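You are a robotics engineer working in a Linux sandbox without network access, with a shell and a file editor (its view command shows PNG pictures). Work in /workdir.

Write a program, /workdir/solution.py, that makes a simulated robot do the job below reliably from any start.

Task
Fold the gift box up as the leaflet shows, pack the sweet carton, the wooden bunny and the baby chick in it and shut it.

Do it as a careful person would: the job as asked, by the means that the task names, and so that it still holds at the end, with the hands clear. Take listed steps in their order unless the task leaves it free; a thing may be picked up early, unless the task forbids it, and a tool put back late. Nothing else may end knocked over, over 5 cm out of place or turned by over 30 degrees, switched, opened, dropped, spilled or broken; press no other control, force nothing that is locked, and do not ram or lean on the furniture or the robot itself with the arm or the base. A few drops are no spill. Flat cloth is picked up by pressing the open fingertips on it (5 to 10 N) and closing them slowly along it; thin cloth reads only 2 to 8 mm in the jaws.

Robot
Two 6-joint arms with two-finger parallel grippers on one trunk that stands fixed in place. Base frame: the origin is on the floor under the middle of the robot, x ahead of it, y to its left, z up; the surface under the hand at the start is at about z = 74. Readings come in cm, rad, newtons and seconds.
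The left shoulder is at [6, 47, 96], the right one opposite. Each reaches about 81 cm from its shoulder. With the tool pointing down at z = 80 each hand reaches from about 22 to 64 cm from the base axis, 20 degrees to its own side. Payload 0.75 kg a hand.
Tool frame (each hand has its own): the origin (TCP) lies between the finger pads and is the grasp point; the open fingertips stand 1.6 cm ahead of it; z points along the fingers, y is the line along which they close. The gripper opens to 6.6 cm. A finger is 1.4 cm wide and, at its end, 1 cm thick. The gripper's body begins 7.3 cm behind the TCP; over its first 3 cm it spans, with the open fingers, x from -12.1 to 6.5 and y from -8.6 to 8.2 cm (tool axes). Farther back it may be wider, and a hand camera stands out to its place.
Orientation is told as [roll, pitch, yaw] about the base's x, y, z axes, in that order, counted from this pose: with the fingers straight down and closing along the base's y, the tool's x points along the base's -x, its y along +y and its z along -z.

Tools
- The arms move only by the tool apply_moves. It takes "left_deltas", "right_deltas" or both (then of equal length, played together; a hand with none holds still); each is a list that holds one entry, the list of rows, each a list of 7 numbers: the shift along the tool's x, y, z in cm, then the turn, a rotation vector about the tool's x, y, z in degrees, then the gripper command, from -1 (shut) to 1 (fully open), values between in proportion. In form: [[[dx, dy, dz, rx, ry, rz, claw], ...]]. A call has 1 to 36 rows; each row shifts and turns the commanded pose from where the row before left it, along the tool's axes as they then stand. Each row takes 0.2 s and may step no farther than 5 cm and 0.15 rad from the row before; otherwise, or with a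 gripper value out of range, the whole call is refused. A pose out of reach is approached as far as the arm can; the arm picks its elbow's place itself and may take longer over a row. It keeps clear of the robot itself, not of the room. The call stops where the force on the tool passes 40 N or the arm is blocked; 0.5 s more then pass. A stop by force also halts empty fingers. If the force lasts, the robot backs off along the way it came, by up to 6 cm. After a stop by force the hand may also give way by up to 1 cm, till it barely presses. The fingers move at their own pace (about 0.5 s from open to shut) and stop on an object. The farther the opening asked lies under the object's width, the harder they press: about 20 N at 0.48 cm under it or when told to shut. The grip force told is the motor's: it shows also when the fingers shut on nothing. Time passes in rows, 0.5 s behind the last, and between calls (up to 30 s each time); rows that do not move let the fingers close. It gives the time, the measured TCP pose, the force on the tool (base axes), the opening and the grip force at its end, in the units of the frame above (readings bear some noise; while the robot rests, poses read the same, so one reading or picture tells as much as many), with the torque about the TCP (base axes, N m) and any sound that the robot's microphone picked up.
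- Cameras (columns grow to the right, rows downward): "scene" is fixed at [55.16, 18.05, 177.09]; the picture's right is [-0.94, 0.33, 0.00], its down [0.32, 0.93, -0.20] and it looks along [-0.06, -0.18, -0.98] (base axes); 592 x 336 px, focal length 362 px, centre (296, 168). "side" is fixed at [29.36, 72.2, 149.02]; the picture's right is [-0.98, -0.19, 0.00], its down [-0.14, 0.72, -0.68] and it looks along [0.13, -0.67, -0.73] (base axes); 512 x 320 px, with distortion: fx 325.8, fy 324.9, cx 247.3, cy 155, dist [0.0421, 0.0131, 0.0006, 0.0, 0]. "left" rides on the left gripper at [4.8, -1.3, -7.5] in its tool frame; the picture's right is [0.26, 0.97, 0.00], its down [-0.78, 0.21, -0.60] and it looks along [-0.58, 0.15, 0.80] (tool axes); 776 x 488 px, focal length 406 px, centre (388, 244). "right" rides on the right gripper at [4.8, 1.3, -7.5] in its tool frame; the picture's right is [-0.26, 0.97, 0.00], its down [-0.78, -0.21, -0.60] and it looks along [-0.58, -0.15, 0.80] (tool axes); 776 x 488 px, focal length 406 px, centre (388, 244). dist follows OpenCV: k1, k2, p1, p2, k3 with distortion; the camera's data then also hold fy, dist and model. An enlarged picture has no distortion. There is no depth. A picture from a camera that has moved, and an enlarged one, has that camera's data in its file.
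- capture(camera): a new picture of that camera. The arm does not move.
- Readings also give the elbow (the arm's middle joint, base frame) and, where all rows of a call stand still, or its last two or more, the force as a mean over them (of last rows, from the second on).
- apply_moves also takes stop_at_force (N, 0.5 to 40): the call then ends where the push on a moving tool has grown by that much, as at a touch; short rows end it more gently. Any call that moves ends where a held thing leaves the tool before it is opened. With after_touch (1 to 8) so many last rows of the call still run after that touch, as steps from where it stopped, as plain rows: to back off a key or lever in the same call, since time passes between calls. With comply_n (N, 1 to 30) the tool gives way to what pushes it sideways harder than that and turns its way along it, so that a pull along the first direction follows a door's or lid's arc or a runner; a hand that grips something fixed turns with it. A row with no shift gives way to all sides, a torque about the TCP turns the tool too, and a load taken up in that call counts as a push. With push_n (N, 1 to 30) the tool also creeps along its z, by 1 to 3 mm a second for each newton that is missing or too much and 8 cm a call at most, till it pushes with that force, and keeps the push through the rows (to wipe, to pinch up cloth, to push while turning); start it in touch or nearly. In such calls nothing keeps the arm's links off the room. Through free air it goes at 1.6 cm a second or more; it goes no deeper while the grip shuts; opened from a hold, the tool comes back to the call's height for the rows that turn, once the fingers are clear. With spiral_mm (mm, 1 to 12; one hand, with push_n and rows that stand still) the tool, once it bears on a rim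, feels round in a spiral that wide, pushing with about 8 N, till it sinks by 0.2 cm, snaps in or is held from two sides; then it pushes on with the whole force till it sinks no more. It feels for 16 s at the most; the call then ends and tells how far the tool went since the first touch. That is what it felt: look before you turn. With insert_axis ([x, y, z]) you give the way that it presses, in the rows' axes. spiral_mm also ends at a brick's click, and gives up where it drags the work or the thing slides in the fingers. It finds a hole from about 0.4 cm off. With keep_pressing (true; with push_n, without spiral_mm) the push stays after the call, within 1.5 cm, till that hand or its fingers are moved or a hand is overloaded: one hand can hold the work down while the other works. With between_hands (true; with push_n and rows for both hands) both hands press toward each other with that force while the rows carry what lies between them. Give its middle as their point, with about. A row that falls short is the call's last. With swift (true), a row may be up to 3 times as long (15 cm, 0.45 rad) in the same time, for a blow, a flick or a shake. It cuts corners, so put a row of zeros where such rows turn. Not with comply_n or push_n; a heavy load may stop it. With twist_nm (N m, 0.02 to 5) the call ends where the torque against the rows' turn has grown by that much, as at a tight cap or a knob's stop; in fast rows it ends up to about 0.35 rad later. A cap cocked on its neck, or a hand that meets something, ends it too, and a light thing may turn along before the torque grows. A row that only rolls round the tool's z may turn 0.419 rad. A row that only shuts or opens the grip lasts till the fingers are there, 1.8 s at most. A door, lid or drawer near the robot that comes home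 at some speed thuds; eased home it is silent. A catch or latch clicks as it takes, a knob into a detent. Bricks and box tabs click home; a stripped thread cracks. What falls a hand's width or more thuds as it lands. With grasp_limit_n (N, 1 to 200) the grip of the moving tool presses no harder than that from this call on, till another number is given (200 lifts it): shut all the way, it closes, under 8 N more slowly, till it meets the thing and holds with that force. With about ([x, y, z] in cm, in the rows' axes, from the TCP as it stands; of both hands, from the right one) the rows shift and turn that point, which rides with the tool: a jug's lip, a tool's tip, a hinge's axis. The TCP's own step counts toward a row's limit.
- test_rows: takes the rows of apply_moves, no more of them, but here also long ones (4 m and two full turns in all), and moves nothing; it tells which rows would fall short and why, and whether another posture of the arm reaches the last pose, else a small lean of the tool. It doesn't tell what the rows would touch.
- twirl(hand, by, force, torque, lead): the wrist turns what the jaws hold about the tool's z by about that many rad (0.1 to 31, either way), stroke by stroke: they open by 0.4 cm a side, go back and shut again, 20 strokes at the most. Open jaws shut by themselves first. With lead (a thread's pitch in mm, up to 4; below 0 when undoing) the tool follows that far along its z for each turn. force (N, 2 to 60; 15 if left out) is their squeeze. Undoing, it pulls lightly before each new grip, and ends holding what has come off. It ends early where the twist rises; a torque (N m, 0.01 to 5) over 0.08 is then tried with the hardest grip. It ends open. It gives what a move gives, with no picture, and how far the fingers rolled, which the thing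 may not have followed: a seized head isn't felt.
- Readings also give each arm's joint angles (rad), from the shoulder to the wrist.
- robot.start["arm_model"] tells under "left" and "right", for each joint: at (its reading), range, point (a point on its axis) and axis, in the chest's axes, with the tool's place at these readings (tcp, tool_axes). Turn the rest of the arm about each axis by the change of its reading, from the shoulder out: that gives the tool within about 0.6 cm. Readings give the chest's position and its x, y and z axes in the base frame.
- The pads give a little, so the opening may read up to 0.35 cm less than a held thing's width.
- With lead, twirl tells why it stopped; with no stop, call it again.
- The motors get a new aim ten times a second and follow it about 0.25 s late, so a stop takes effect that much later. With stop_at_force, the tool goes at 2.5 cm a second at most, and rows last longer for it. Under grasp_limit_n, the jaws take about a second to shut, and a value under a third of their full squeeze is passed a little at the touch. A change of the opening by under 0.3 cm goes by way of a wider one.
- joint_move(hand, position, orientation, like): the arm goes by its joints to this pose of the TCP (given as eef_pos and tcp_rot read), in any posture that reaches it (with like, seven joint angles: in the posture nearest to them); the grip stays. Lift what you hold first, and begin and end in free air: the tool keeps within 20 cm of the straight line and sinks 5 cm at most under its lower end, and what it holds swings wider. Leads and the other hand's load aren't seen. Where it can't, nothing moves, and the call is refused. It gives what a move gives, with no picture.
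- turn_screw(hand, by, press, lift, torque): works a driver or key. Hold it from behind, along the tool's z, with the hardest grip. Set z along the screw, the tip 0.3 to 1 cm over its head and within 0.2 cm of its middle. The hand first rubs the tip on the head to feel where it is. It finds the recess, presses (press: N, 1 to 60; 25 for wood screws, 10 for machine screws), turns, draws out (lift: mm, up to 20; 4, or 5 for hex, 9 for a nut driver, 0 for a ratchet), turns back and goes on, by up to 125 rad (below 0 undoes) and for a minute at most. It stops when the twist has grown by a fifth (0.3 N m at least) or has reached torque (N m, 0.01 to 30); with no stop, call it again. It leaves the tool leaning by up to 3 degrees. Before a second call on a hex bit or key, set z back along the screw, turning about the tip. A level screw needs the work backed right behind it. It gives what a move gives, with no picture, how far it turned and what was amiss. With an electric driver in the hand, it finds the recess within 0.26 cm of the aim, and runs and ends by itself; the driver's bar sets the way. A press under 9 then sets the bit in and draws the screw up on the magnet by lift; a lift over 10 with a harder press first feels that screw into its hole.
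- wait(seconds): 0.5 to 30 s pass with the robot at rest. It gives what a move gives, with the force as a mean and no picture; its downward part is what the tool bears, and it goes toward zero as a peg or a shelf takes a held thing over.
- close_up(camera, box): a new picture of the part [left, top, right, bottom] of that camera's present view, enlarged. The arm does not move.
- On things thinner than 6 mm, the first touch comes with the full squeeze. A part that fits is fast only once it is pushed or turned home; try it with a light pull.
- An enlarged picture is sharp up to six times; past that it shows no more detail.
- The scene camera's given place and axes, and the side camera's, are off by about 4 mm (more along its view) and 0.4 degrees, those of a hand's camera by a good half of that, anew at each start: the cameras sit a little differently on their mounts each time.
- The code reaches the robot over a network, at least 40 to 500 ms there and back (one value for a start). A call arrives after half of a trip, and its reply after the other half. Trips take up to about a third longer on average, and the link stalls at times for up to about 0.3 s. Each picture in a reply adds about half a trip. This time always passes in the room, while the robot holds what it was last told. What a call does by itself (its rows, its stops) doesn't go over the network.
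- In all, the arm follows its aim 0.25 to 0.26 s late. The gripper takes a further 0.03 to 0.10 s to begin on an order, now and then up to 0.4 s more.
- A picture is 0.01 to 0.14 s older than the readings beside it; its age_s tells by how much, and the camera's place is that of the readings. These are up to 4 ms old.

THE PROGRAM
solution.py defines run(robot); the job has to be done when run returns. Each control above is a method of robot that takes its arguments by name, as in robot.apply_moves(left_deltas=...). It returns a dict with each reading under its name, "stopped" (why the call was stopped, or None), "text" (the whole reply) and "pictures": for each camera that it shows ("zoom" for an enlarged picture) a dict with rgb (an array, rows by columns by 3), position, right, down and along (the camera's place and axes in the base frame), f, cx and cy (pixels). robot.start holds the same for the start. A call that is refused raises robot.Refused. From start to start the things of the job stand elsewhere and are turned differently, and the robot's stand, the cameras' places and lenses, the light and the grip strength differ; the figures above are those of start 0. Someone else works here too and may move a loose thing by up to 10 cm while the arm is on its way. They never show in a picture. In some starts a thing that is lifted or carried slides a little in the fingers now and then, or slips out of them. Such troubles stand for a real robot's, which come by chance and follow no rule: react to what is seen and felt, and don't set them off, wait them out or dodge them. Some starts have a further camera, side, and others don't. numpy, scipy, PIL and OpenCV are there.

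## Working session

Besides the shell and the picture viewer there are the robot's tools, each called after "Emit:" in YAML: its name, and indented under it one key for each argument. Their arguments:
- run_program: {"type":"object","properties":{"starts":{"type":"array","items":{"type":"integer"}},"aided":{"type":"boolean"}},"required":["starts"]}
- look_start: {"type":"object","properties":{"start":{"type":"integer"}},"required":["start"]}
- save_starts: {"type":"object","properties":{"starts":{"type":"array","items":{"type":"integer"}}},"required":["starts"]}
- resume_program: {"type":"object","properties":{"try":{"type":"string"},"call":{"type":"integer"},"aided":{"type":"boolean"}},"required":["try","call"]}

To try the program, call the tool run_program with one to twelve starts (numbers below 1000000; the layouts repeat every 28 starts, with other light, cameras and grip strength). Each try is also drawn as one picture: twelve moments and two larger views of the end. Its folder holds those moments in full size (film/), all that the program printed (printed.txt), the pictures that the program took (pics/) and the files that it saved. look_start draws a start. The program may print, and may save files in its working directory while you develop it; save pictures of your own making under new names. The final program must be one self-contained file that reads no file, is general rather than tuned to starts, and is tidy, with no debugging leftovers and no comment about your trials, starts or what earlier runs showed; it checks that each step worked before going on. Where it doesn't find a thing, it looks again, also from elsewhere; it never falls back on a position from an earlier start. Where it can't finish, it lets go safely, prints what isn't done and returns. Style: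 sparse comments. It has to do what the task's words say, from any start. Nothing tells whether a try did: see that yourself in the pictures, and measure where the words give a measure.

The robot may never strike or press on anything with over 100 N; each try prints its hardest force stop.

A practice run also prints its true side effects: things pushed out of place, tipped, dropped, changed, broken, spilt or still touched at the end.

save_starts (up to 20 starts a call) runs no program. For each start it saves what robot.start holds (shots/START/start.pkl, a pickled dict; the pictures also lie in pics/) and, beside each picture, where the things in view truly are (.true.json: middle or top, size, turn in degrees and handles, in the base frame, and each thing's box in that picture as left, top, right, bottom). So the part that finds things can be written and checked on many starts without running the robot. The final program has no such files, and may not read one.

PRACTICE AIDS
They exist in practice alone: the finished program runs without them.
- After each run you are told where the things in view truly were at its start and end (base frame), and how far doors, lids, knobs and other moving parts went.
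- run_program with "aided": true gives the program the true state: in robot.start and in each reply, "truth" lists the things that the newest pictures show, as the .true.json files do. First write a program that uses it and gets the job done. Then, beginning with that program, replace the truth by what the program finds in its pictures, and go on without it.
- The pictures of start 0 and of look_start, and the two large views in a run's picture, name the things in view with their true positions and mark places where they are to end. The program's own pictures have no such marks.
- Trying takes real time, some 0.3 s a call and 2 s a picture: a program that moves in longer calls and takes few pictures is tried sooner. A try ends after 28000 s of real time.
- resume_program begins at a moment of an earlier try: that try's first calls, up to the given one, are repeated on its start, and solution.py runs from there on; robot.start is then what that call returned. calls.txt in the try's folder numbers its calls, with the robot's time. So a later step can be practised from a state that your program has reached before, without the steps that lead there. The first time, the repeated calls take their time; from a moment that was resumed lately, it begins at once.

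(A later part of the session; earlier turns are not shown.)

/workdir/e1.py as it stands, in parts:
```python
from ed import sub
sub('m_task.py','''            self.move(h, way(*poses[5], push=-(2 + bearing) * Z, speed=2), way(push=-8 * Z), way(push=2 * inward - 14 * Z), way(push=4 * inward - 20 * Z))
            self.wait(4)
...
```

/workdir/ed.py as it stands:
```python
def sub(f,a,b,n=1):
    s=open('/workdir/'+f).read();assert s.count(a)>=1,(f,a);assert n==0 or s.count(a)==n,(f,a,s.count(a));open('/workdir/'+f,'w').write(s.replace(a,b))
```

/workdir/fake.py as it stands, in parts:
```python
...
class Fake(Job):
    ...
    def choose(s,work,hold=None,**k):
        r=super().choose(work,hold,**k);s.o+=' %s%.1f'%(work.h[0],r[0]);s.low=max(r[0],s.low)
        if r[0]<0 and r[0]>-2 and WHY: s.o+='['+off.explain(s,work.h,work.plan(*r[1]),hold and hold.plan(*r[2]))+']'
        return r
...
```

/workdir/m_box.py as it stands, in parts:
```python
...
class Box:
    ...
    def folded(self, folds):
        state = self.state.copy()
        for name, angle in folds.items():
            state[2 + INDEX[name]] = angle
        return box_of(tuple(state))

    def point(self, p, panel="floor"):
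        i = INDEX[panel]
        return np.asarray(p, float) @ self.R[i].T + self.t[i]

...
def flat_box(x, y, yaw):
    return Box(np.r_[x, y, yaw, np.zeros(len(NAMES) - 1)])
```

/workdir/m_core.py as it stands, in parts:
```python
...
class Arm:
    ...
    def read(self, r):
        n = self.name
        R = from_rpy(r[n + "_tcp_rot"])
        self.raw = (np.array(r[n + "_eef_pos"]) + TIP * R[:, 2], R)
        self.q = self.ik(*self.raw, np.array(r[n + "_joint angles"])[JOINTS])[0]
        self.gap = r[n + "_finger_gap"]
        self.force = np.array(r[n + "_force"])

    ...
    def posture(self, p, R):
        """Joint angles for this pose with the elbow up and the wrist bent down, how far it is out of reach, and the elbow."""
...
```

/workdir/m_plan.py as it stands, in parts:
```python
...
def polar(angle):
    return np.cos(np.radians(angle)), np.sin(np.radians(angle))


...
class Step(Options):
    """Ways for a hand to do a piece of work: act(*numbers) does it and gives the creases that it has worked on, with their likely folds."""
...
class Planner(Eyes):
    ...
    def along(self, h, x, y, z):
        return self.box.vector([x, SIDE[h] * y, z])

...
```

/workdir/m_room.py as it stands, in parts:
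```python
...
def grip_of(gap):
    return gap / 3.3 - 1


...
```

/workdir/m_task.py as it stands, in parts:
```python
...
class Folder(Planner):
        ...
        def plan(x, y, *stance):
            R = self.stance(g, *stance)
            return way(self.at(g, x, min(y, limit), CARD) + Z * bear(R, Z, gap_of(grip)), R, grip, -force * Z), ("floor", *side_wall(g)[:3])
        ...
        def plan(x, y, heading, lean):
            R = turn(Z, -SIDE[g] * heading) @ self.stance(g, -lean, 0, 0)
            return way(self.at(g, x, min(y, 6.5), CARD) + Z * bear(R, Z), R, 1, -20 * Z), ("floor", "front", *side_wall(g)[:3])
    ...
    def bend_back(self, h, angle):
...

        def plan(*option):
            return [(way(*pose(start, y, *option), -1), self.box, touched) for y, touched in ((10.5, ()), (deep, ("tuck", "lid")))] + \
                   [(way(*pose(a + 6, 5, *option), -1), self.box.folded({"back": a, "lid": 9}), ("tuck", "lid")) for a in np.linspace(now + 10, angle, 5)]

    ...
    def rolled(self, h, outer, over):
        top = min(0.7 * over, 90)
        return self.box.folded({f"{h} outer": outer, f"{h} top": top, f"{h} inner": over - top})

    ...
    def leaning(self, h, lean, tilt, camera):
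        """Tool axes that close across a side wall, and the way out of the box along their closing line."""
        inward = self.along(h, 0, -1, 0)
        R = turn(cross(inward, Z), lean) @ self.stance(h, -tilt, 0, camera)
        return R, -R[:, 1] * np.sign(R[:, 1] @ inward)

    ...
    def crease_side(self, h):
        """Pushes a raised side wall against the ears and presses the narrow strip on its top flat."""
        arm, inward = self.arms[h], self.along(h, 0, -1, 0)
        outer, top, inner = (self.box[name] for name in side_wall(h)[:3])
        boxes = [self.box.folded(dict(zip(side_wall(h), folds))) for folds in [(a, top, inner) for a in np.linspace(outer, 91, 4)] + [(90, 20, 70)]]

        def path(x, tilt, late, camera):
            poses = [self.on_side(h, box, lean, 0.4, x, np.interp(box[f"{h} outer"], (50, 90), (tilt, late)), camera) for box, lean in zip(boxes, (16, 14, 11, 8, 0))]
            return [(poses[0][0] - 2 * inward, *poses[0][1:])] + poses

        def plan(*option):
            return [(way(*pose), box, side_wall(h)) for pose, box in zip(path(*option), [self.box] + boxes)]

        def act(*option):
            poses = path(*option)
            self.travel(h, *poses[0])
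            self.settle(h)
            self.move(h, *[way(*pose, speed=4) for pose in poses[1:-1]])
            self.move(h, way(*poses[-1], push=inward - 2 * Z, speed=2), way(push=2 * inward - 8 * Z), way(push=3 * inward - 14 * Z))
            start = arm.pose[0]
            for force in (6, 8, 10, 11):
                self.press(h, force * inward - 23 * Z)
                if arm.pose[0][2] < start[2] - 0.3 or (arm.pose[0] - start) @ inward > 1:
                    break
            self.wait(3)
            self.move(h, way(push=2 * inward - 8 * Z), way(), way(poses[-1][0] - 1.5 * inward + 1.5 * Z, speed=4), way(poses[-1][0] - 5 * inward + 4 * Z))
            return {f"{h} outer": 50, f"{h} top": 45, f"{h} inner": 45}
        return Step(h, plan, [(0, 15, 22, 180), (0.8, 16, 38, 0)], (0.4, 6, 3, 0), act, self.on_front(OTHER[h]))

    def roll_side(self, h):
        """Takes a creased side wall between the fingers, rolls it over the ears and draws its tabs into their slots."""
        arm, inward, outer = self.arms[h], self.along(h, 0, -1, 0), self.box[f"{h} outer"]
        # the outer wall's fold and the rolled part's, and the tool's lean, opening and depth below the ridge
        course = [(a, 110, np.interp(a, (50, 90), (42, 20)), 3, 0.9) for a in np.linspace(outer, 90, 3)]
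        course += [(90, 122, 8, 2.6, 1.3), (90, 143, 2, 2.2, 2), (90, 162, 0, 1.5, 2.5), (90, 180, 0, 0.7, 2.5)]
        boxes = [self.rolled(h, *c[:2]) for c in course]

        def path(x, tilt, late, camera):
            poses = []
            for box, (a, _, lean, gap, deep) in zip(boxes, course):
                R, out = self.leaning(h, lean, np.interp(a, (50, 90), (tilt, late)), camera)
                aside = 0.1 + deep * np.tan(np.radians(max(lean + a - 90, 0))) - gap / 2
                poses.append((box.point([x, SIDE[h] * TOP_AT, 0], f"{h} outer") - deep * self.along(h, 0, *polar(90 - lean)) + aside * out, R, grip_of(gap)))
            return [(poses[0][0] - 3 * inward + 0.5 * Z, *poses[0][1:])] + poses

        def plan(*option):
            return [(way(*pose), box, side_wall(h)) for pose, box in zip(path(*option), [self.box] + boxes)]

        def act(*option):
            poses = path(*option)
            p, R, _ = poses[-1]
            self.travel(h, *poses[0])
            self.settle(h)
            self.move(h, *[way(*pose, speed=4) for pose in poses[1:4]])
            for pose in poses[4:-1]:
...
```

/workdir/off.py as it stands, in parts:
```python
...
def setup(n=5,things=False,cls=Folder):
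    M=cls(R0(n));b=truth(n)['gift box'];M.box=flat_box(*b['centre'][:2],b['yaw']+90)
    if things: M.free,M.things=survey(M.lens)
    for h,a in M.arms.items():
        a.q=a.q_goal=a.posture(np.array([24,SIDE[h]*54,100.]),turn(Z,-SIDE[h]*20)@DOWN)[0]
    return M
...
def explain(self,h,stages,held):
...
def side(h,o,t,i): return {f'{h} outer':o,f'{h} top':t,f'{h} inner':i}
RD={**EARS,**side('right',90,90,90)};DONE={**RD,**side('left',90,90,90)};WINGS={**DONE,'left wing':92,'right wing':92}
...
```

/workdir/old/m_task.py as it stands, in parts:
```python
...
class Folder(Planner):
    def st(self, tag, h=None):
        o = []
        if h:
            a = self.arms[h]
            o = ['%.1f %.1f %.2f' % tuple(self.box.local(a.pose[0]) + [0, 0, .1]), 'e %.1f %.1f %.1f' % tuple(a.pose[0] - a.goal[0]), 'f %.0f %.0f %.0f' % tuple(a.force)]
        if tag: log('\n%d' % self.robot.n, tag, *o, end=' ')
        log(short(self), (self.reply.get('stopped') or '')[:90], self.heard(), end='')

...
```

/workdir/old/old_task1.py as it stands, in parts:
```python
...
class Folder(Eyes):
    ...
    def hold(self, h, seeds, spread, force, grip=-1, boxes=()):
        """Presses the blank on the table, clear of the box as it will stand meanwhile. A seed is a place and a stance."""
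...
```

```bash
cd /workdir && python - <<'E'
s=open('m_task.py').read()
a=s.index('        arm, inward, outer = self.arms[h], self.along(h, 0, -1, 0), self.box[f"{h} outer"]');b=s.index('        def plan(*option):',a)
s=s[:a]+'''        arm, inward, outer = self.arms[h], self.along(h, 0, -1, 0), self.box[f"{h} outer"]
        boxes = [self.rolled(h, *a) for a in [(a, 110) for a in np.linspace(outer, 90, 3)] + [(90, a) for a in (122, 143, 162, 180)]]

        def path(x, first, tilt, late, camera):
            first = max(first, 22)
            wide = np.interp(first, (22, 42), (5.2, 3))
            # the tool's lean, its opening and its depth below the ridge
            course = [(first, wide, 0.9), (first / 2 + 9, wide / 2 + 1.5, 0.9), (17, 3, 0.9), (8, 2.6, 1.3), (2, 2.2, 2), (0, 1.5, 2.5), (0, 0.7, 2.5)]
            poses = []
            for box, (lean, gap, deep) in zip(boxes, course):
                R, out = self.leaning(h, lean, np.interp(lean, (4, 22), (late, tilt)), camera)
                aside = 0.1 + deep * np.tan(np.radians(max(lean + box[f"{h} outer"] - 90, 0))) - gap / 2
                poses.append((box.point([x, SIDE[h] * TOP_AT, 0], f"{h} outer") - deep * self.along(h, 0, *polar(90 - lean)) + aside * out, R, grip_of(gap)))
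            return [(poses[0][0] - 2 * inward + 2.5 * Z, *poses[0][1:])] + poses

'''+s[b:]
a=s.index('    def roll_side(')
s=s[:a]+s[a:].replace("return Step(h, plan, [(0, 15, 22, 180), (0.8, 16, 38, 0)], (0.4, 6, 3, 0), act","return Step(h, plan, [(0, 26, 0, 14, 180), (0.8, 32, 45, 26, 180), (0.8, 36, -6, 36, 0)], (0.4, 4, 6, 4, 0), act",1)
open('m_task.py','w').write(s)
E
cat > t2.py <<'E'
from off import *
M=setup(5)
for h,B,places in(('left',RD,[(35,3,12),(33,0,12),(38,6,8),(42,7,-5),(36,12,5)]),('right',EARS,[(42,7,-5),(35,8,3),(38,13,0),(33,6,8)])):
  for place in places:
    M.box=flat_box(*place).folded({**B,**side(h,50,50,40)});print(h,place);st=M.roll_side(h);S=st.seeds
    for sd in S:
        st.seeds=sd[None];room,a,b=M.choose(st,st.hold)
        print('  %.1f'%room,a,explain(M,h,st.plan(*a),st.hold.plan(*b)),[np.round(M.arms[h].posture(*s[0][:2])[0][3:],1).tolist() for s in st.plan(*a)][1:6])
E
python t2.py
```

```text
left (35, 3, 12)
  1.0 [ -0.9  22.1   5.5  15.  180. ] H ||||||| [[0.3, 0.3, -2.3], [0.1, 0.4, -2.1], [-0.0, 0.5, -1.9], [-0.3, 0.6, -1.7], [-0.4, 0.8, -1.6]]
  1.0 [  2.4  24.1  27.5  24.6 180. ] H ||||||| [[-1.5, 0.3, -0.4], [-1.2, 0.4, -0.8], [-0.9, 0.4, -1.0], [-0.7, 0.6, -1.3], [-0.6, 0.7, -1.4]]
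  0.5 [ 1.2 36.6  3.7 41.9  0. ] H ||||0.5tuck||| [[1.7, 0.3, -0.6], [0.7, 0.3, 0.4], [-0.3, 0.4, 1.5], [-0.9, 0.7, 2.1], [-1.1, 0.9, 2.2]]
left (33, 0, 12)
  1.0 [ -1.   22.    6.3  14.5 180. ] H ||||||| [[0.1, 0.3, -2.0], [-0.0, 0.4, -1.9], [-0.1, 0.5, -1.8], [-0.3, 0.7, -1.6], [-0.3, 0.8, -1.6]]
  0.6 [  0.5  21.9  16.   15.6 180. ] H ||||||| [[-0.6, 0.3, -1.3], [-0.5, 0.4, -1.4], [-0.4, 0.5, -1.5], [-0.4, 0.7, -1.6], [-0.4, 0.8, -1.6]]
  0.5 [ 1.2 38.5  2.2 42.4  0. ] H ||||0.5tuck||| [[1.8, 0.3, -0.7], [0.7, 0.3, 0.5], [-0.3, 0.5, 1.5], [-0.9, 0.8, 2.1], [-1.0, 0.9, 2.2]]
left (38, 6, 8)
  1.0 [ -0.9  23.1   5.2  19.1 180. ] H ||||||| [[0.6, 0.4, -2.8], [0.3, 0.4, -2.5], [0.1, 0.4, -2.2], [-0.3, 0.6, -1.8], [-0.5, 0.7, -1.7]]
  1.0 [  1.   26.4  32.8  18.3 180. ] H ||||||| [[-2.1, 0.3, 0.1], [-1.7, 0.3, -0.4], [-1.1, 0.4, -1.0], [-0.5, 0.5, -1.6], [-0.4, 0.7, -1.8]]
  0.6 [ 1.1 35.6  8.1 41.2  0. ] H ||||||| [[1.5, 0.3, -0.7], [0.7, 0.3, 0.2], [-0.3, 0.3, 1.3], [-1.1, 0.6, 2.1], [-1.2, 0.7, 2.2]]
left (42, 7, -5)
  -2.0 [ -0.4  31.2  11.4  15.8 180. ] H || L5||||| [[1.0, 0.5, 2.7], [0.6, 0.5, -3.1], [0.2, 0.5, -2.7], [-0.1, 0.6, -2.4], [-0.3, 0.6, -2.2]]
  1.2 [  0.8  27.7  48.3  28.3 180. ] H ||||||| [[-2.7, 0.6, 0.4], [-2.5, 0.5, 0.1], [-2.0, 0.4, -0.3], [-1.0, 0.3, -1.5], [-0.7, 0.5, -1.8]]
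  0.8 [ 1.2 36.2 13.6 40.6  0. ] H ||||||| [[1.3, 0.5, -0.7], [0.8, 0.4, -0.1], [0.1, 0.3, 0.6], [-1.1, 0.3, 1.8], [-1.4, 0.5, 2.1]]
left (36, 12, 5)
  -2.0 [ -0.4  29.    9.   14.5 180. ] H || L5||||| [[1.3, 0.3, 2.6], [0.7, 0.3, -3.1], [0.2, 0.3, -2.5], [-0.2, 0.5, -2.1], [-0.4, 0.6, -1.9]]
  0.7 [  1.2  26.9  32.9  29.9 180. ] H ||||||| [[-2.7, 0.4, 0.5], [-2.2, 0.3, 0.1], [-1.7, 0.3, -0.5], [-1.2, 0.4, -1.0], [-1.0, 0.5, -1.2]]
  0.5 [ 1.1 35.9  3.9 41.5  0. ] H ||||0.5tuck||| [[1.4, 0.5, -0.7], [0.9, 0.4, -0.2], [0.1, 0.3, 0.8], [-1.3, 0.4, 2.2], [-1.4, 0.6, 2.4]]
right (42, 7, -5)
  1.0 [ -0.8  27.7   6.1  21.8 180. ] H ||||||| [[0.4, 0.5, -2.6], [0.2, 0.6, -2.3], [-0.0, 0.7, -2.1], [-0.3, 0.8, -1.8], [-0.4, 0.9, -1.8]]
  1.2 [  0.8  32.   45.   26.  180. ] H ||||||| [[-1.8, 0.5, -0.1], [-1.5, 0.6, -0.5], [-1.0, 0.6, -1.0], [-0.6, 0.8, -1.6], [-0.5, 0.9, -1.7]]
  0.7 [ 1.2 31.4 11.8 40.9  0. ] H ||||||| [[0.5, 0.3, 0.5], [0.2, 0.5, 0.9], [-0.3, 0.6, 1.3], [-0.8, 0.8, 1.7], [-0.9, 0.9, 1.8]]
right (35, 8, 3)
  1.1 [ -0.7  28.4   7.1  21.6 180. ] H ||||||| [[0.6, 0.4, -2.7], [0.3, 0.5, -2.4], [0.0, 0.6, -2.1], [-0.3, 0.8, -1.9], [-0.4, 0.9, -1.8]]
  1.1 [  1.6  38.2  35.2  24.4 180. ] H ||||||| [[-2.5, 0.3, 0.5], [-1.5, 0.3, -0.5], [-0.8, 0.5, -1.3], [-0.5, 0.7, -1.7], [-0.5, 0.8, -1.8]]
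  0.8 [ 1.1 41.4 12.2 40.8  0. ] H ||||||| [[1.6, 0.3, -0.6], [0.5, 0.3, 0.5], [-0.3, 0.5, 1.3], [-0.8, 0.7, 1.8], [-1.0, 0.8, 1.8]]
right (38, 13, 0)
  0.7 [ -0.4  25.7   8.6  23.5 180. ] H ||||||| [[0.2, 0.5, -2.3], [0.1, 0.7, -2.2], [-0.1, 0.8, -2.0], [-0.3, 0.9, -1.8], [-0.4, 1.0, -1.8]]
  0.8 [  0.2  32.3  45.   29.9 180. ] H ||||||| [[-1.7, 0.5, -0.2], [-1.4, 0.6, -0.7], [-1.0, 0.7, -1.1], [-0.7, 0.9, -1.5], [-0.6, 1.0, -1.7]]
  0.7 [ 1.  32.9 13.7 39.9  0. ] H ||||||| [[0.4, 0.3, 0.6], [0.1, 0.5, 1.0], [-0.3, 0.7, 1.3], [-0.7, 0.9, 1.6], [-0.8, 1.0, 1.7]]
right (33, 6, 8)
  1.0 [ -0.9  22.9   5.9  15.5 180. ] H ||||||| [[0.4, 0.5, -2.7], [0.3, 0.6, -2.5], [0.1, 0.6, -2.4], [-0.2, 0.7, -2.1], [-0.3, 0.8, -2.0]]
  1.0 [  2.6  36.6  38.4  27.4 180. ] H ||||||| [[-2.7, 0.4, 0.6], [-1.9, 0.3, -0.3], [-1.1, 0.4, -1.2], [-0.7, 0.6, -1.6], [-0.6, 0.7, -1.7]]
  0.7 [ 1.  38.9 13.9 39.5  0. ] H ||||||| [[1.5, 0.3, -0.6], [0.5, 0.3, 0.4], [-0.3, 0.4, 1.2], [-0.9, 0.6, 1.7], [-1.0, 0.7, 1.9]]
```

```bash
cd /workdir && python - <<'E'
from ed import sub
sub('m_task.py',"[(0, 26, 0, 14, 180), (0.8, 32, 45, 26, 180), (0.8, 36, -6, 36, 0)], (0.4, 4, 6, 4, 0), act","[(-0.6, 26, 6, 18), (0.8, 30, 40, 26)], (0.3, 3, 6, 4), act")
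sub('m_task.py',"def path(x, first, tilt, late, camera):","def path(x, first, tilt, late):")
sub('m_task.py',"np.interp(lean, (4, 22), (late, tilt)), camera)","np.interp(lean, (4, 22), (late, tilt)), 180)")
E
timeout 200 python fake.py 5 | tail -20
```

```text
5 [34.9  8.1  3. ]
   done sim 1075 cpu 38
```

Emit:
resume_program:
  try: "068_start33"
  call: 313
  aided: true

```text
start 33: the program ran to its end; ended at 1350 s after 301 calls; force stops 0; side effects: none; picture: runs/074_start33/film.png
truly, at the start (base frame, cm): gift box middle [34.9, 8.1, 74.1], turned -87.0 degrees; sweet carton middle [54.2, -16.2, 75.5], turned -12.0 degrees; gift box inside top [35.3, 8.1, 74.2], turned -87.0 degrees; wooden bunny middle [52.9, -24.3, 75.3], turned -102.0 degrees; baby chick middle [50.8, -32.0, 76.1], turned -12.0 degrees; gift tray middle [52.5, -24.0, 74.5], turned -12.0 degrees; gift box right inner wall middle [35.8, -10.4, 74.1], turned to 0.0 degrees (shut 90.0, open 0.0); gift box front wall middle [26.6, 7.7, 74.1], turned to 0.0 degrees (shut 90.0, open 0.0); gift box back wall middle [43.2, 8.5, 74.1], turned to -0.0 degrees (shut 90.0, open 0.0); gift box right outer wall middle [35.5, -4.0, 74.1], turned to -0.0 degrees (shut 90.0, open 0.0); gift box right wall top middle [35.6, -7.2, 74.1], turned to 0.0 degrees (shut 90.0, open 0.0); gift box right front ear middle [27.2, -3.5, 74.1], turned to -0.0 degrees (shut 90.0, open 0.0); gift box left outer wall middle [34.3, 20.2, 74.1], turned to -0.0 degrees (shut 90.0, open 0.0); gift box right back ear middle [43.6, -2.7, 74.1], turned to 0.0 degrees (shut 90.0, open 0.0); gift box left front ear middle [26.2, 18.9, 74.1], turned to -0.0 degrees (shut 90.0, open 0.0); gift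 box left back ear middle [42.5, 19.7, 74.1], turned to 0.0 degrees (shut 90.0, open 0.0)
truly, at the end (base frame, cm): gift box middle [35.0, -0.2, 74.1], turned -75.0 degrees; sweet carton middle [37.4, -5.1, 75.3], turned 16.0 degrees; gift box inside top [35.4, -0.1, 74.2], turned -75.0 degrees; wooden bunny middle [37.0, -0.9, 75.1], turned -64.0 degrees; baby chick middle [34.7, 3.7, 75.9], turned -80.0 degrees; gift box left wall top middle [32.8, 8.4, 80.1], turned to 88.0 degrees (shut 90.0, open 0.0); gift box right wall top middle [37.2, -8.8, 80.1], turned to 87.3 degrees (shut 90.0, open 0.0); gift box right front ear middle [34.3, -9.5, 77.0], turned to 89.5 degrees (shut 90.0, open 0.0); gift box left back ear middle [35.7, 9.2, 77.0], turned to 89.5 degrees (shut 90.0, open 0.0); gift box left outer wall middle [32.7, 8.6, 77.1], turned to 89.5 degrees (shut 90.0, open 0.0); gift box left lid wing middle [33.1, 7.7, 77.7], turned to 92.4 degrees (shut 90.0, open 0.0); gift box right outer wall middle [37.3, -9.0, 77.1], turned to 89.5 degrees (shut 90.0, open 0.0); gift box left inner wall middle [32.8, 8.1, 77.2], turned to 91.3 degrees (shut 90.0, open 0.0); gift box right inner wall middle [37.2, -8.5, 77.2], turned to 92.0 degrees (shut 90.0, open 0.0); gift box right lid wing middle [36.8, -6.5, 78.4], turned to 140.0 degrees (shut 90.0, open 0.0); gift box left front ear middle [29.8, 7.6, 77.0], turned to 89.5 degrees (shut 90.0, open 0.0)
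truly, parts that move: gift box right inner wall turns from 90 (shut) to 0 (open) degrees: 0 at the start, 0 to 107.9 on the way, 92 at the end; gift box front wall turns from 90 (shut) to 0 (open) degrees: 0 at the start, 0 to 91.2 on the way, 88.7 at the end; gift box back wall turns from 90 (shut) to 0 (open) degrees: -0 at the start, -0 to 89.8 on the way, 89.3 at the end; gift box right outer wall turns from 90 (shut) to 0 (open) degrees: -0 at the start, -0 to 89.8 on the way, 89.5 at the end; gift box right wall top turns from 90 (shut) to 0 (open) degrees: 0 at the start, 0 to 88.7 on the way, 87.3 at the end; gift box right front ear turns from 90 (shut) to 0 (open) degrees: -0 at the start, -0 to 89.5 on the way, 89.5 at the end; gift box left outer wall turns from 90 (shut) to 0 (open) degrees: -0 at the start, -0.1 to 90.5 on the way, 89.5 at the end; gift box right back ear turns from 90 (shut) to 0 (open) degrees: 0 at the start, 0 to 89.5 on the way, 89.5 at the end
```

```bash
cd /workdir && cat runs/074*/log.txt | cut -c1-250; cat runs/074*/verbose.txt | cut -c1-200 | head -230
```

```text
313 697s cpu0 0m crease the right side: r0.8 -> Fr90 Ba85 Li7 LFE88 LBE86 RFE87 RBE88 RO46 RT48 RI36 box(43.0 7.4 -6)
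328 732s cpu2 1m roll the right side in: r0.1 -> RFE90 RBE89 RO90 RT88 RI92
345 770s cpu4 3m move the box for the rest: l2.7 -> box(38.0 2.1 8)
357 805s cpu5 3m lift the left side: l+2.0 ->  l2.3 -> 
380 839s cpu5 5m lift the left side: l2.3 -> LI29
394 863s cpu6 6m raise the left side: l0.8 -> LO45 LI42
404 886s cpu7 7m crease the left side: l1.0 -> LO49 LI39
419 920s cpu7 8m crease the left side: l1.0 -> Ba86 LT52 LI42
437 957s cpu8 9m roll the left side in: l0.5 -> Ba90 LFE90 LBE90 LO90 LT88 LI92 box(38.3 2.3 9)
454 1010s cpu10 11m pack the carton: r0.4 l-15.5 aim [-0.2 -0.1  0. ] -> box(38.2 1.8 11) carton(0.3 -3.7 1.2 -3 t0)
478 1053s cpu13 12m pack the bunny: r0.5 l-25.1 aim [-0.3 -0.1  0. ] -> carton(0.7 -5.8 1.2 2 t0) bunny(1.4 -0.2 1.0 -90 t0)
497 1097s cpu15 14m pack the chick: r0.1 l-39.7 aim [-0.2 -0.2  0. ] -> bunny(1.7 -0.9 1.0 -79 t0) chick(0.3 3.8 1.8 -93 t0)
521 1150s cpu20 15m fold the left wing: l+0.9 ->  l0.9 -> LW93
541 1191s cpu21 16m fold the right wing: r+1.5 ->  r1.5 -> RW93
560 1236s cpu22 18m fold the tuck: r+0.9 ->  r2.0 -> Tu55
582 1277s cpu23 19m shut the lid: r1.6 -> Fr89 Li75 Tu100 RW98 box(37.0 0.8 10) carton(0.9 -5.6 1.2 3 t0) bunny(1.8 -0.9 1.0 -78 t0) chick(0.5 3.9 1.8 -93 t0)
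599 1312s cpu24 20m shut the lid: r0.3 -> Li93 Tu86 RW140 box(36.4 -0.4 8) carton(1.1 -5.3 1.2 2 t0) bunny(1.6 -1.0 1.0 -77 t0) chick(0.5 3.9 1.8 -93 t0)
DONE
614 1349s cpu25

313 697s cpu0 0m crease the right side:
   chose right 0.8 [ -0.1  10.9  21.7 180. ] []
   316 r travel Fr90 Ba84 Li7 LFE88 LBE87 RFE87 RBE88 RO42 RT2 RI40 box(43.0 7.4 -5)
   318 r 0.1 -9.8 7.40 e 0.2 -0.1 0.2 f -2 -5 1 g0.0 RFE89 RO86 RI42 
   319 r 0.1 -9.0 6.80 e 0.2 -0.0 -0.1 f 2 -2 11 g0.0 RT14 RI77 
   320 r 0.1 -9.0 6.40 e 0.2 0.0 -0.5 f 4 -2 18 g0.0 RO84 RT76 RI36 
   322 r -0.1 -14.0 10.96 e 0.0 0.0 0.0 f 3 5 -2 g0.0 RFE87 RO47 RT48 
 -> Fr90 Ba85 Li7 LFE88 LBE86 RFE87 RBE88 RO46 RT48 RI36 box(43.0 7.4 -6)

328 732s cpu2 1m roll the right side in:
   chose right 0.1 [ 0.9 29.6 38.5 24.2] []
   333 r 1.1 -7.8 5.63 e 0.3 -0.1 0.1 f -1 -4 2 g3.1 RFE89 RBE89 RO89 RT56 RI50 
   334 r 1.1 -7.8 5.09 e 0.3 0.1 0.1 f -2 -5 2 g2.6 RT69 RI54 
   335 r 1.1 -8.0 4.25 e 0.3 0.1 0.1 f -3 -5 2 g2.2 RT81 RI63 
   336 r 1.2 -8.3 3.87 e 0.4 0.1 0.3 f -3 -5 2 g1.6 RT89 RI72 
   337 r 1.0 -8.8 4.04 e 0.2 0.1 0.1 f 4 7 -3 g0.6 RT72 RI108 
   338 r 0.7 -8.8 2.47 e -0.1 0.0 -0.2 f 1 2 5 g0.7 RT89 RI92 heard: click, click
   339 r -1.0 -8.9 7.64 e 0.0 -0.0 -0.1 f 3 5 -2 g2.5  
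 -> RFE90 RBE89 RO90 RT88 RI92

345 770s cpu4 3m move the box for the rest:
   346 l -5.7 4.0 7.81 e -0.1 0.2 -0.1 f 3 -3 -2 g3.0  
   chose left 2.7 [55.  5.] []
   351 l 5.6 5.0 17.52 e 0.3 -0.0 -0.0 f -2 2 1 g0.1  
   352 l -0.6 0.3 20.32 e -0.2 0.1 -0.2 f 4 -2 -1 g0.1 box(37.8 2.2 8 z77.0 t0) 
   353 l 5.2 10.9 21.46 e 0.0 0.2 -0.1 f 4 -2 -1 g6.6 box(38.0 2.1 8) 
 -> box(38.0 2.1 8)

357 805s cpu5 3m lift the left side:
   chose left 2.0 [0. 0.] [  1.4  33.  -90. ]
   362 r -5.3 -1.4 3.53 e 0.0 -0.0 -0.2 f -2 -3 8 g0.2  
 -> 
   chose left 2.3 [0. 0.] []
   370 l 0.9 23.3 0.24 e 0.2 -0.2 0.1 f -3 2 6 g0.0  
   371 l 0.7 22.4 0.27 e -0.0 -0.0 0.0 f -3 6 5 g0.0  
   372 l 0.7 22.4 0.27 e -0.0 -0.0 0.0 f -3 8 1 g0.0  
   373 l 0.6 18.6 4.88 e -0.1 -0.1 -0.1 f -1 0 -2 g0.0  
   375 l 0.7 24.5 2.55 e -0.0 -0.0 -0.0 f 2 -2 -2 g0.0  
 -> 

380 839s cpu5 5m lift the left side:
   chose left 2.3 [0. 0.] []
   384 l 0.8 23.3 0.25 e 0.1 -0.2 0.1 f -2 3 7 g0.0  
   385 l 0.7 22.3 0.24 e -0.0 -0.1 -0.0 f -4 8 4 g0.0  
   386 l 0.7 22.3 0.24 e -0.0 0.0 -0.0 f -4 10 5 g0.0  
   387 l 1.0 18.8 5.20 e 0.3 0.1 0.2 f -1 4 2 g0.0 LT10 LI55 
   389 l 0.8 24.5 2.67 e 0.1 -0.0 0.1 f 2 -2 -1 g0.0 LT1 LI29 
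 -> LI29

394 863s cpu6 6m raise the left side:
   chose left 0.8 [-0.3 -1.  26.5] []
   398 l -0.1 6.7 7.54 e 0.2 -0.1 0.4 f 0 3 2 g0.0 LFE89 LBE89 LO87 LT11 LI75 
   399 l -0.3 15.6 6.68 e 0.0 0.0 0.1 f 1 -2 -2 g0.0 LBE87 LO42 LT1 LI42 
   400 l travel LO45
 -> LO45 LI42

404 886s cpu7 7m crease the left side:
   chose left 1.0 [  0.   13.6  20.1 180. ] []
   409 l 0.0 9.7 7.36 e 0.0 0.1 0.1 f -2 4 0 g0.0 LBE89 LO89 
   410 l 0.1 9.0 6.89 e 0.1 0.0 -0.0 f 1 4 13 g0.0 LI69 
   411 l 0.1 8.9 6.46 e 0.1 -0.1 -0.5 f 5 2 14 g0.0 LI38 
   413 l -0.1 14.1 10.93 e -0.1 0.1 0.0 f 2 -3 -2 g0.0 LBE87 LO49 
 -> LO49 LI39

419 920s cpu7 8m crease the left side:
   chose left 1.0 [  0.  15.  22. 180.] []
   422 l travel LT52
   424 l 0.0 9.6 7.34 e 0.0 -0.1 0.1 f -1 4 1 g0.0 LO65 LI41 
   425 l -0.5 8.9 6.46 e -0.5 -0.1 -0.5 f 2 2 9 g0.0 LBE89 LO62 LT63 LI50 
   426 l -0.4 8.8 6.40 e -0.4 -0.2 -0.5 f 4 3 20 g0.0 LBE93 LO64 LT61 LI52 
   427 l -0.4 8.6 6.40 e -0.4 -0.4 -0.5 f -2 6 21 g0.0 LBE96 
   428 l -0.4 8.5 6.38 e -0.4 -0.5 -0.6 f 1 8 21 g0.0 LBE99 LO67 
   429 l -0.4 8.5 6.36 e -0.4 -0.5 -0.6 f -2 10 21 g0.0  
   431 l 0.0 14.0 11.02 e 0.0 0.0 0.1 f 3 -4 -1 g0.0 LBE104 LO49 LT52 LI42 
   433 l travel Ba86 LBE86
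 -> Ba86 LT52 LI42

437 957s cpu8 9m roll the left side in:
   chose left 0.5 [ 0.8 25.7 31.6 26.9] []
   442 l 1.0 7.9 5.70 e 0.2 0.2 0.1 f -0 4 2 g3.0 LBE90 LO90 LT55 LI52 box(38.3 2.3 8) 
   443 l 1.1 8.1 5.17 e 0.3 0.2 0.2 f -1 3 2 g2.4 LT72 LI55 
   444 l 0.9 8.2 4.20 e 0.1 0.1 0.1 f -2 4 2 g2.3 LT82 LI64 
   445 l 0.9 8.4 3.74 e 0.1 0.0 0.1 f -2 4 3 g1.3 LFE91 LT91 LI75 
   446 l 0.7 8.9 3.85 e -0.1 0.1 -0.0 f 2 -4 -4 g0.6 LFE90 LT72 LI108 
   447 l 0.6 9.0 2.45 e -0.2 0.1 -0.3 f 1 -3 5 g0.7 LT89 LI92 heard: click, click
   448 l -1.3 8.9 7.66 e -0.0 0.1 0.0 f 2 -4 -2 g2.5  
   450 l travel Ba90
 -> Ba90 LFE90 LBE90 LO90 LT88 LI92 box(38.3 2.3 9)
   455 r -5.9 -4.3 7.76 e -0.2 -0.1 -0.1 f 3 3 -3 g3.0  

454 1010s cpu10 11m pack the carton:
   chose right 0.4 [-23.2  -0.9 180.   -0.2   0.9] []
   chose left -15.5 [-28.8  10.9 180.  -28.6  37.6] []
   466 r 13.0 -21.1 0.79 e 0.1 -0.0 -0.1 f -1 0 4 g3.9  
   467 r 12.9 -21.0 8.90 e 0.0 0.0 -0.0 f -0 1 -2 g3.9 carton(12.8 -21.0 9.5 -21 t0) 
   468 r travel carton(0.3 -3.9 9.5 -0 t1)
   471 r 0.5 -4.0 2.04 e 0.0 -0.2 -0.2 f 0 1 1 g3.9 carton(0.4 -4.1 2.4 -0 t1) 
   472 r 0.5 -3.9 0.82 e 0.0 -0.1 0.1 f -2 -4 5 g3.9 carton(0.3 -4.1 1.2 -0 t1) 
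   473 r 0.6 -4.0 9.34 e 0.1 -0.2 0.1 f -1 -0 -2 g4.5 box(38.2 1.8 11) 
 -> box(38.2 1.8 11) carton(0.3 -3.7 1.2 -3 t0)

478 1053s cpu13 12m pack the bunny:
   chose right 0.5 [-18.8   0.    0.   -0.9   2.1] []
   chose left -25.1 [-26.4  13.    0.  -29.4  37.5] []
   487 r 8.1 -28.1 0.89 e -0.1 0.0 -0.1 f 0 -1 2 g3.3  
   488 r 8.2 -28.0 9.19 e 0.0 0.2 0.2 f -0 1 -2 g3.3 bunny(9.6 -28.6 9.5 -113 t0) 
   489 r travel bunny(1.3 1.2 9.2 -90 t3)
   490 r -0.2 1.2 2.08 e -0.1 -0.1 -0.2 f 0 -0 1 g3.3 bunny(1.2 1.1 2.1 -89 t3) 
   491 r 0.0 -0.0 0.95 e 0.1 -0.0 0.1 f -2 -5 2 g3.3 carton(0.7 -5.1 1.2 1 t0) bunny(1.4 -0.2 1.0 -90 t2) 
   492 r -0.2 1.4 9.36 e -0.1 0.1 0.0 f 0 0 -2 g3.8 carton(0.7 -5.8 1.2 2 t0) 
 -> carton(0.7 -5.8 1.2 2 t0) bunny(1.4 -0.2 1.0 -90 t0)

497 1097s cpu15 14m pack the chick:
   chose right 0.1 [-22.9   2.7 180.   -0.5   0.2] []
   chose left -39.7 [-32.  -16.4   0.  -18.2 -13.8] []
   509 r 5.8 -35.7 0.91 e -0.2 -0.1 -0.2 f -3 0 2 g3.2  
   510 r 6.3 -35.9 9.17 e 0.2 -0.2 0.1 f 0 -0 -2 g3.2 chick(6.4 -35.9 10.4 -24 t0) 
   512 r travel chick(0.3 4.4 10.2 -93 t1)
   514 r 0.4 4.3 2.11 e -0.1 -0.2 -0.2 f 0 -0 2 g3.2 chick(0.3 4.2 3.0 -93 t0) 
   515 r 0.5 4.1 0.97 e -0.0 0.1 0.1 f -2 0 5 g3.2 chick(0.4 4.0 1.8 -93 t1) 
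   516 r 0.5 4.5 9.34 e -0.0 -0.0 0.0 f 0 1 -1 g3.7 bunny(1.7 -0.9 1.0 -79 t0) 
 -> bunny(1.7 -0.9 1.0 -79 t0) chick(0.3 3.8 1.8 -93 t0)

521 1150s cpu20 15m fold the left wing:
   chose left 0.9 [  2.   67.5 142.  -46.4  71.6 182. ] [55.  5. -1.]
   529 r 3.9 -4.8 18.41 e -0.0 0.1 -0.1 f -2 -3 4 g0.1  
 -> 
   chose left 0.9 [  2.   67.5 142.  -46.4  71.6 182. ] []
   535 l 2.2 5.0 11.23 e -0.1 0.1 0.0 f -2 3 2 g0.0 LW156 
   537 l 1.4 10.5 11.21 e 0.2 0.0 0.1 f -0 -0 -2 g0.0 LW93 
 -> LW93

541 1191s cpu21 16m fold the right wing:
   542 r 3.4 -9.1 21.28 e -0.1 0.1 -0.1 f 4 2 -1 g3.4  
   chose right 1.5 [  5.  60.  85. -45.  59. -80.] [55.  5. -1.]
   548 l 3.8 4.9 18.49 e -0.0 -0.1 0.0 f -1 1 3 g0.1  
 -> 
   chose right 1.5 [  5.  60.  85. -45.  59. -80.] []
   554 r 2.1 -5.0 11.14 e -0.0 -0.1 -0.0 f -3 -4 2 g0.0 RW156 chick(0.3 3.8 1.9 -93 t0) 
   556 r 1.3 -10.5 11.03 e 0.0 0.1 -0.0 f -3 -1 1 g0.0 RW93 
 -> RW93

560 1236s cpu22 18m fold the tuck:
   561 l 3.4 9.3 21.16 e -0.1 0.0 -0.2 f 2 -2 -1 g3.3  
   chose right 0.9 [16.8 -1. ] [  2.6   4.3  47.7  65.1 117.6]
   567 l 6.5 2.6 4.52 e -0.0 -0.0 0.2 f -3 2 2 g0.0  
 -> 
   chose right 2.0 [16.8 -1. ] []
   574 r 3.6 -5.7 19.13 e -0.0 0.1 -0.1 f -3 -2 0 g0.1  
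   575 r -0.3 -5.7 15.08 e -0.1 0.1 -0.0 f -3 -2 2 g0.1 Li17 Tu94 
   577 r -0.3 -11.5 18.38 e -0.2 0.0 -0.1 f 2 2 -2 g2.0 Li8 Tu55 
 -> Tu55

582 1277s cpu23 19m shut the lid:
   chose right 1.6 [  0.  25.   0. -12. -90.] []
   585 r 4.0 0.1 18.36 e -0.1 0.1 -0.1 f 7 5 1 g4.5  
   586 r 1.0 -0.0 16.34 e 0.0 -0.0 0.2 f 4 5 0 g4.5 Li21 Tu69 box(37.8 1.5 13) carton(0.7 -5.9 1.2 3 t0) bunny(1.6 -1.0 1.0 -78 t0) chick(0.3 3.7 1.8 -93 t0) 
   587 r -0.2 -0.1 14.10 e 0.1 -0.1 0.4 f 2 4 1 g4.5 Li30 Tu94 
   588 r -1.4 0.2 11.43 e -0.1 0.2 0.4 f 2 4 1 g4.5 Li41 Tu104 box(38.2 1.6 11) bunny(1.6 -1.0 1.0 -78 t0) chick(0.3 3.8 1.8 -93 t0) 
   589 r -1.9 0.2 9.99 e -0.0 0.2 0.5 f 1 3 1 g4.5 Li52 
   590 r -2.3 0.2 8.11 e 0.1 0.2 0.1 f 1 2 4 g4.7 Fr89 Li66 Tu114 box(37.8 1.5 11) 
   591 r -3.3 -0.1 7.74 e 0.6 -0.1 0.5 f 4 4 1 g6.5 Tu102 box(37.5 1.2 11) carton(1.0 -5.9 1.2 4 t0) bunny(1.8 -1.0 1.0 -78 t0) chick(0.4 3.9 1.8 -93 t0) 
   592 r -3.3 0.1 6.95 e 0.7 0.1 1.1 f 0 -1 10 g6.5 Li75 Tu100 
   593 r -3.3 0.1 6.86 e 0.7 0.1 1.0 f -3 -4 20 g6.5  
   595 r -3.9 0.1 10.82 e 0.1 0.1 0.0 f 0 0 -2 g6.5 RW98 box(37.0 0.8 10) carton(0.9 -5.6 1.2 3 t0) bunny(1.8 -0.9 1.0 -78 t0) chick(0.5 3.9 1.8 -93 t0) 
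 -> Fr89 Li75 Tu100 RW98 box(37.0 0.8 10) carton(0.9 -5.6 1.2 3 t0) bunny(1.8 -0.9 1.0 -78 t0) chick(0.5 3.9 1.8 -93 t0)

599 1312s cpu24 20m shut the lid:
   chose right 0.3 [  0.1   3.   -0.5  -7.2 -90. ] []
   602 r -2.8 0.4 7.48 e 0.0 0.5 1.0 f -4 -4 8 g4.5 chick(0.6 3.8 1.8 -94 t0) 
   603 r -1.5 1.2 7.22 e 0.4 1.3 3.0 f -7 -9 23 g4.6 RW100 box(38.0 1.7 8) carton(1.0 -5.7 1.2 4 t0) bunny(1.8 -1.0 1.0 -78 t0) chick(0.4 3.9 1.8 -93 t0) 
   604 r -3.6 -0.2 7.23 e 0.4 -0.2 -0.0 f 3 5 -0 g6.4 box(36.8 0.1 7) carton(1.0 -5.7 1.2 3 t0) bunny(1.7 -0.9 1.0 -78 t0) chick(0.6 3.9 1.8 -93 t0) 
   605 r -3.4 -0.0 7.02 e 0.7 0.0 1.2 f -1 -2 12 g6.4  
   606 r -3.4 -0.0 6.96 e 0.7 0.0 1.1 f -2 -3 22 g6.5 Li76 RW102 
   608 r -4.0 -0.1 10.82 e 0.1 -0.0 -0.0 f 1 1 -1 g6.4 Li93 Tu86 RW140 box(36.4 -0.4 8) bunny(1.6 -1.0 1.0 -77 t0) chick(0.5 3.9 1.8 -93 t0) 
 -> Li93 Tu86 RW140 box(36.4 -0.4 8) carton(1.1 -5.3 1.2 2 t0) bunny(1.6 -1.0 1.0 -77 t0) chick(0.5 3.9 1.8 -93 t0)
   613 l 8.1 4.7 5.70 e -0.3 -0.1 0.1 f 3 -2 -2 g0.0  
   614 l travel box(35.2 -0.4 15) carton(1.1 -5.4 1.2 1 t0) bunny(1.8 -1.2 1.0 -79 t0) chick(0.7 3.8 1.8 -95 t0)

DONE
614 1349s cpu25
```

View /workdir/runs/074_start33/film.png

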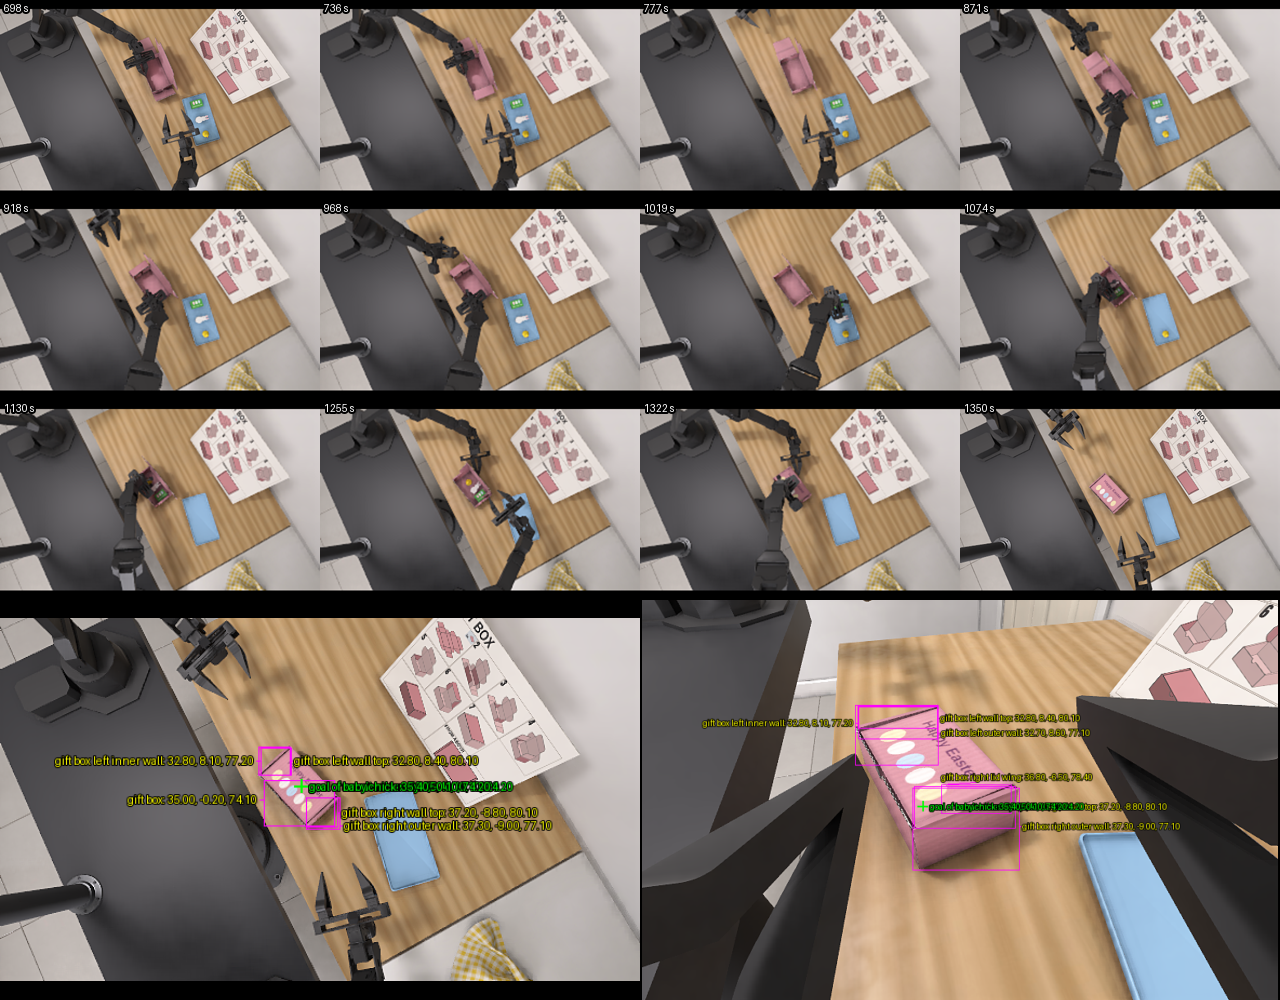

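```bash
cd /workdir && ls runs/074_start33 runs/074_start33/film; ls runs/074_start33/pics | tail -5; cat sheet.py; grep -n "def shut_lid" -A42 old/m_task.py; grep -n "def fold_wing" -A10 old/m_task.py
```

```text
runs/074_start33:
calls.txt
ck_313.pkl
ck_328.pkl
ck_345.pkl
ck_357.pkl
ck_380.pkl
ck_394.pkl
ck_404.pkl
ck_419.pkl
ck_437.pkl
ck_454.pkl
ck_478.pkl
ck_497.pkl
ck_521.pkl
ck_541.pkl
ck_560.pkl
ck_582.pkl
ck_599.pkl
ck_612.pkl
ck_614.pkl
film
film.png
lines.txt
log.txt
look_0328.pkl
look_0345.pkl
look_0350.pkl
look_0357.pkl
look_0361.pkl
look_0366.pkl
look_0380.pkl
look_0394.pkl
look_0404.pkl
look_0419.pkl
look_0437.pkl
look_0454.pkl
look_0464.pkl
look_0478.pkl
look_0485.pkl
look_0497.pkl
look_0507.pkl
look_0521.pkl
look_0528.pkl
look_0532.pkl
look_0541.pkl
look_0547.pkl
look_0551.pkl
look_0560.pkl
look_0566.pkl
look_0571.pkl
look_0582.pkl
look_0599.pkl
look_0612.pkl
pics
printed.txt
solution.py
verbose.txt

runs/074_start33/film:
00_698s.png
01_736s.png
02_777s.png
03_871s.png
04_918s.png
05_968s.png
06_1019s.png
07_1074s.png
08_1130s.png
09_1255s.png
10_1322s.png
11_1350s.png
671_zoom.png
672_right.json
672_right.png
673_zoom.json
673_zoom.png
import glob,cv2,numpy as np,sys
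# sheet.py run pattern first [n] [cols] [w]
d=glob.glob(f'/workdir/runs/{sys.argv[1]}*')[0];pats=sys.argv[2].split(',');first=int(sys.argv[3])
n=int(sys.argv[4]) if len(sys.argv)>4 else 6;c=int(sys.argv[5]) if len(sys.argv)>5 else 3;w=int(sys.argv[6]) if len(sys.argv)>6 else 500
f=sorted(glob.glob(d+'/pics/*.png'),key=lambda x:int(x.split('/')[-1].split('_')[0]))
f=[x for x in f if any(p in x.split('/')[-1] for p in pats)]
sel=f[first:][:n];print([x.split('/')[-1][:-4] for x in sel],len(f))
im=[cv2.resize(cv2.imread(x),(w,w*5//8),interpolation=cv2.INTER_AREA) for x in sel]
while len(im)%c: im.append(im[-1]*0)
cv2.imwrite('/workdir/v/a.png',np.vstack([np.hstack(im[i:i+c]) for i in range(0,len(im),c)]))
424:    def shut_lid(self, h):
425-        """Brings the lid down with a finger on the tuck flap, which it bends in, and then with the other one on the lid."""
426-        tuck, total = self.box["tuck"], self.box["back"] + self.box["lid"]
427-        course = [(total, tuck - 25, 4.5), (total, tuck, 4.5), (total + 14, tuck + 16, 4.5), (122, 98, 4.5), (138, 112, 4.5), (148, 113, 4.5), (157, 111, 4.5)]
428-        boxes = [self.box.folded({"lid": a - self.box["back"], "tuck": t}) for a, t, _ in course]
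429-
430-        def path(y, out, first, last, camera):
431-            poses = []
432-            for box, (a, _, gap) in zip(boxes, course):
433-                R, n = self.stance(h, np.interp(a, (100, 150), (first, last)), out, camera), -box.vector(Z, "tuck")
434-                rear = R[:, 1] * np.sign(R[:, 1] @ self.box.vector(X))
435-                poses.append((box.point([TUCK_AT + 2.7, SIDE[h] * y, 0], "tuck") + n * (0.1 + 0.7 * abs(R[:, 0] @ n) + max(n @ rear, 0)) + gap / 2 * rear, R, grip_of(gap)))
436-            for box in ends:
437-                poses.append((box.point([TUCK_AT - 4.2, SIDE[h] * y, 0], "lid") + Z * (0.1 + 0.7 * abs(R[2, 0])) - 3.2 * rear, R, grip_of(6.4)))
438-            return poses
439-        ends = [self.box.folded({"lid": a - self.box["back"], "tuck": t}) for a, t in ((167, 100), (180, 90))]
440-        work = Options(lambda *o: [(way(*pose), box, ("tuck", "lid")) for pose, box in zip(path(*o), [self.box] + boxes[1:] + ends)],
441-                       [(0, 25, 0, -12, 90), (0, 25, 0, -12, -90)], (1, 8, 8, 4, 0))
442-        poses = path(*self.prepare(h, work, self.behind(OTHER[h])))
443-        self.travel(h, *poses[0])
444-        for i, pose in enumerate(poses[1:]):
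445-            self.move(h, way(*pose, speed=4)); self.shot('side'); self.picture('scene'); self.st(str(i), h)
446-        self.move(h, way(push=-6 * Z)); self.call("wait", seconds=10); self.st('pressed', h)
447-        self.move(h, way(poses[-1][0] + 5 * Z, speed=5)); self.st('off', h)
398:    def fold_wing(self, h, angle):
399-        name = f"{h} wing"
400-        start = self.box[name] - 20
401-
402-        def pose(a, *option):
403-            R = self.stance(h, *(np.interp(a, (30, 150), ends) for ends in zip(option[:3], option[3:])))
404-            box = self.box.folded({name: a})
405-            n = -box.vector(Z, name)
406-            return box.point([16.8, SIDE[h] * (WING_AT + 4.1), 0], name) + n * (0.1 + bear(R, n)), R
407-
408-        def plan(*option):
```

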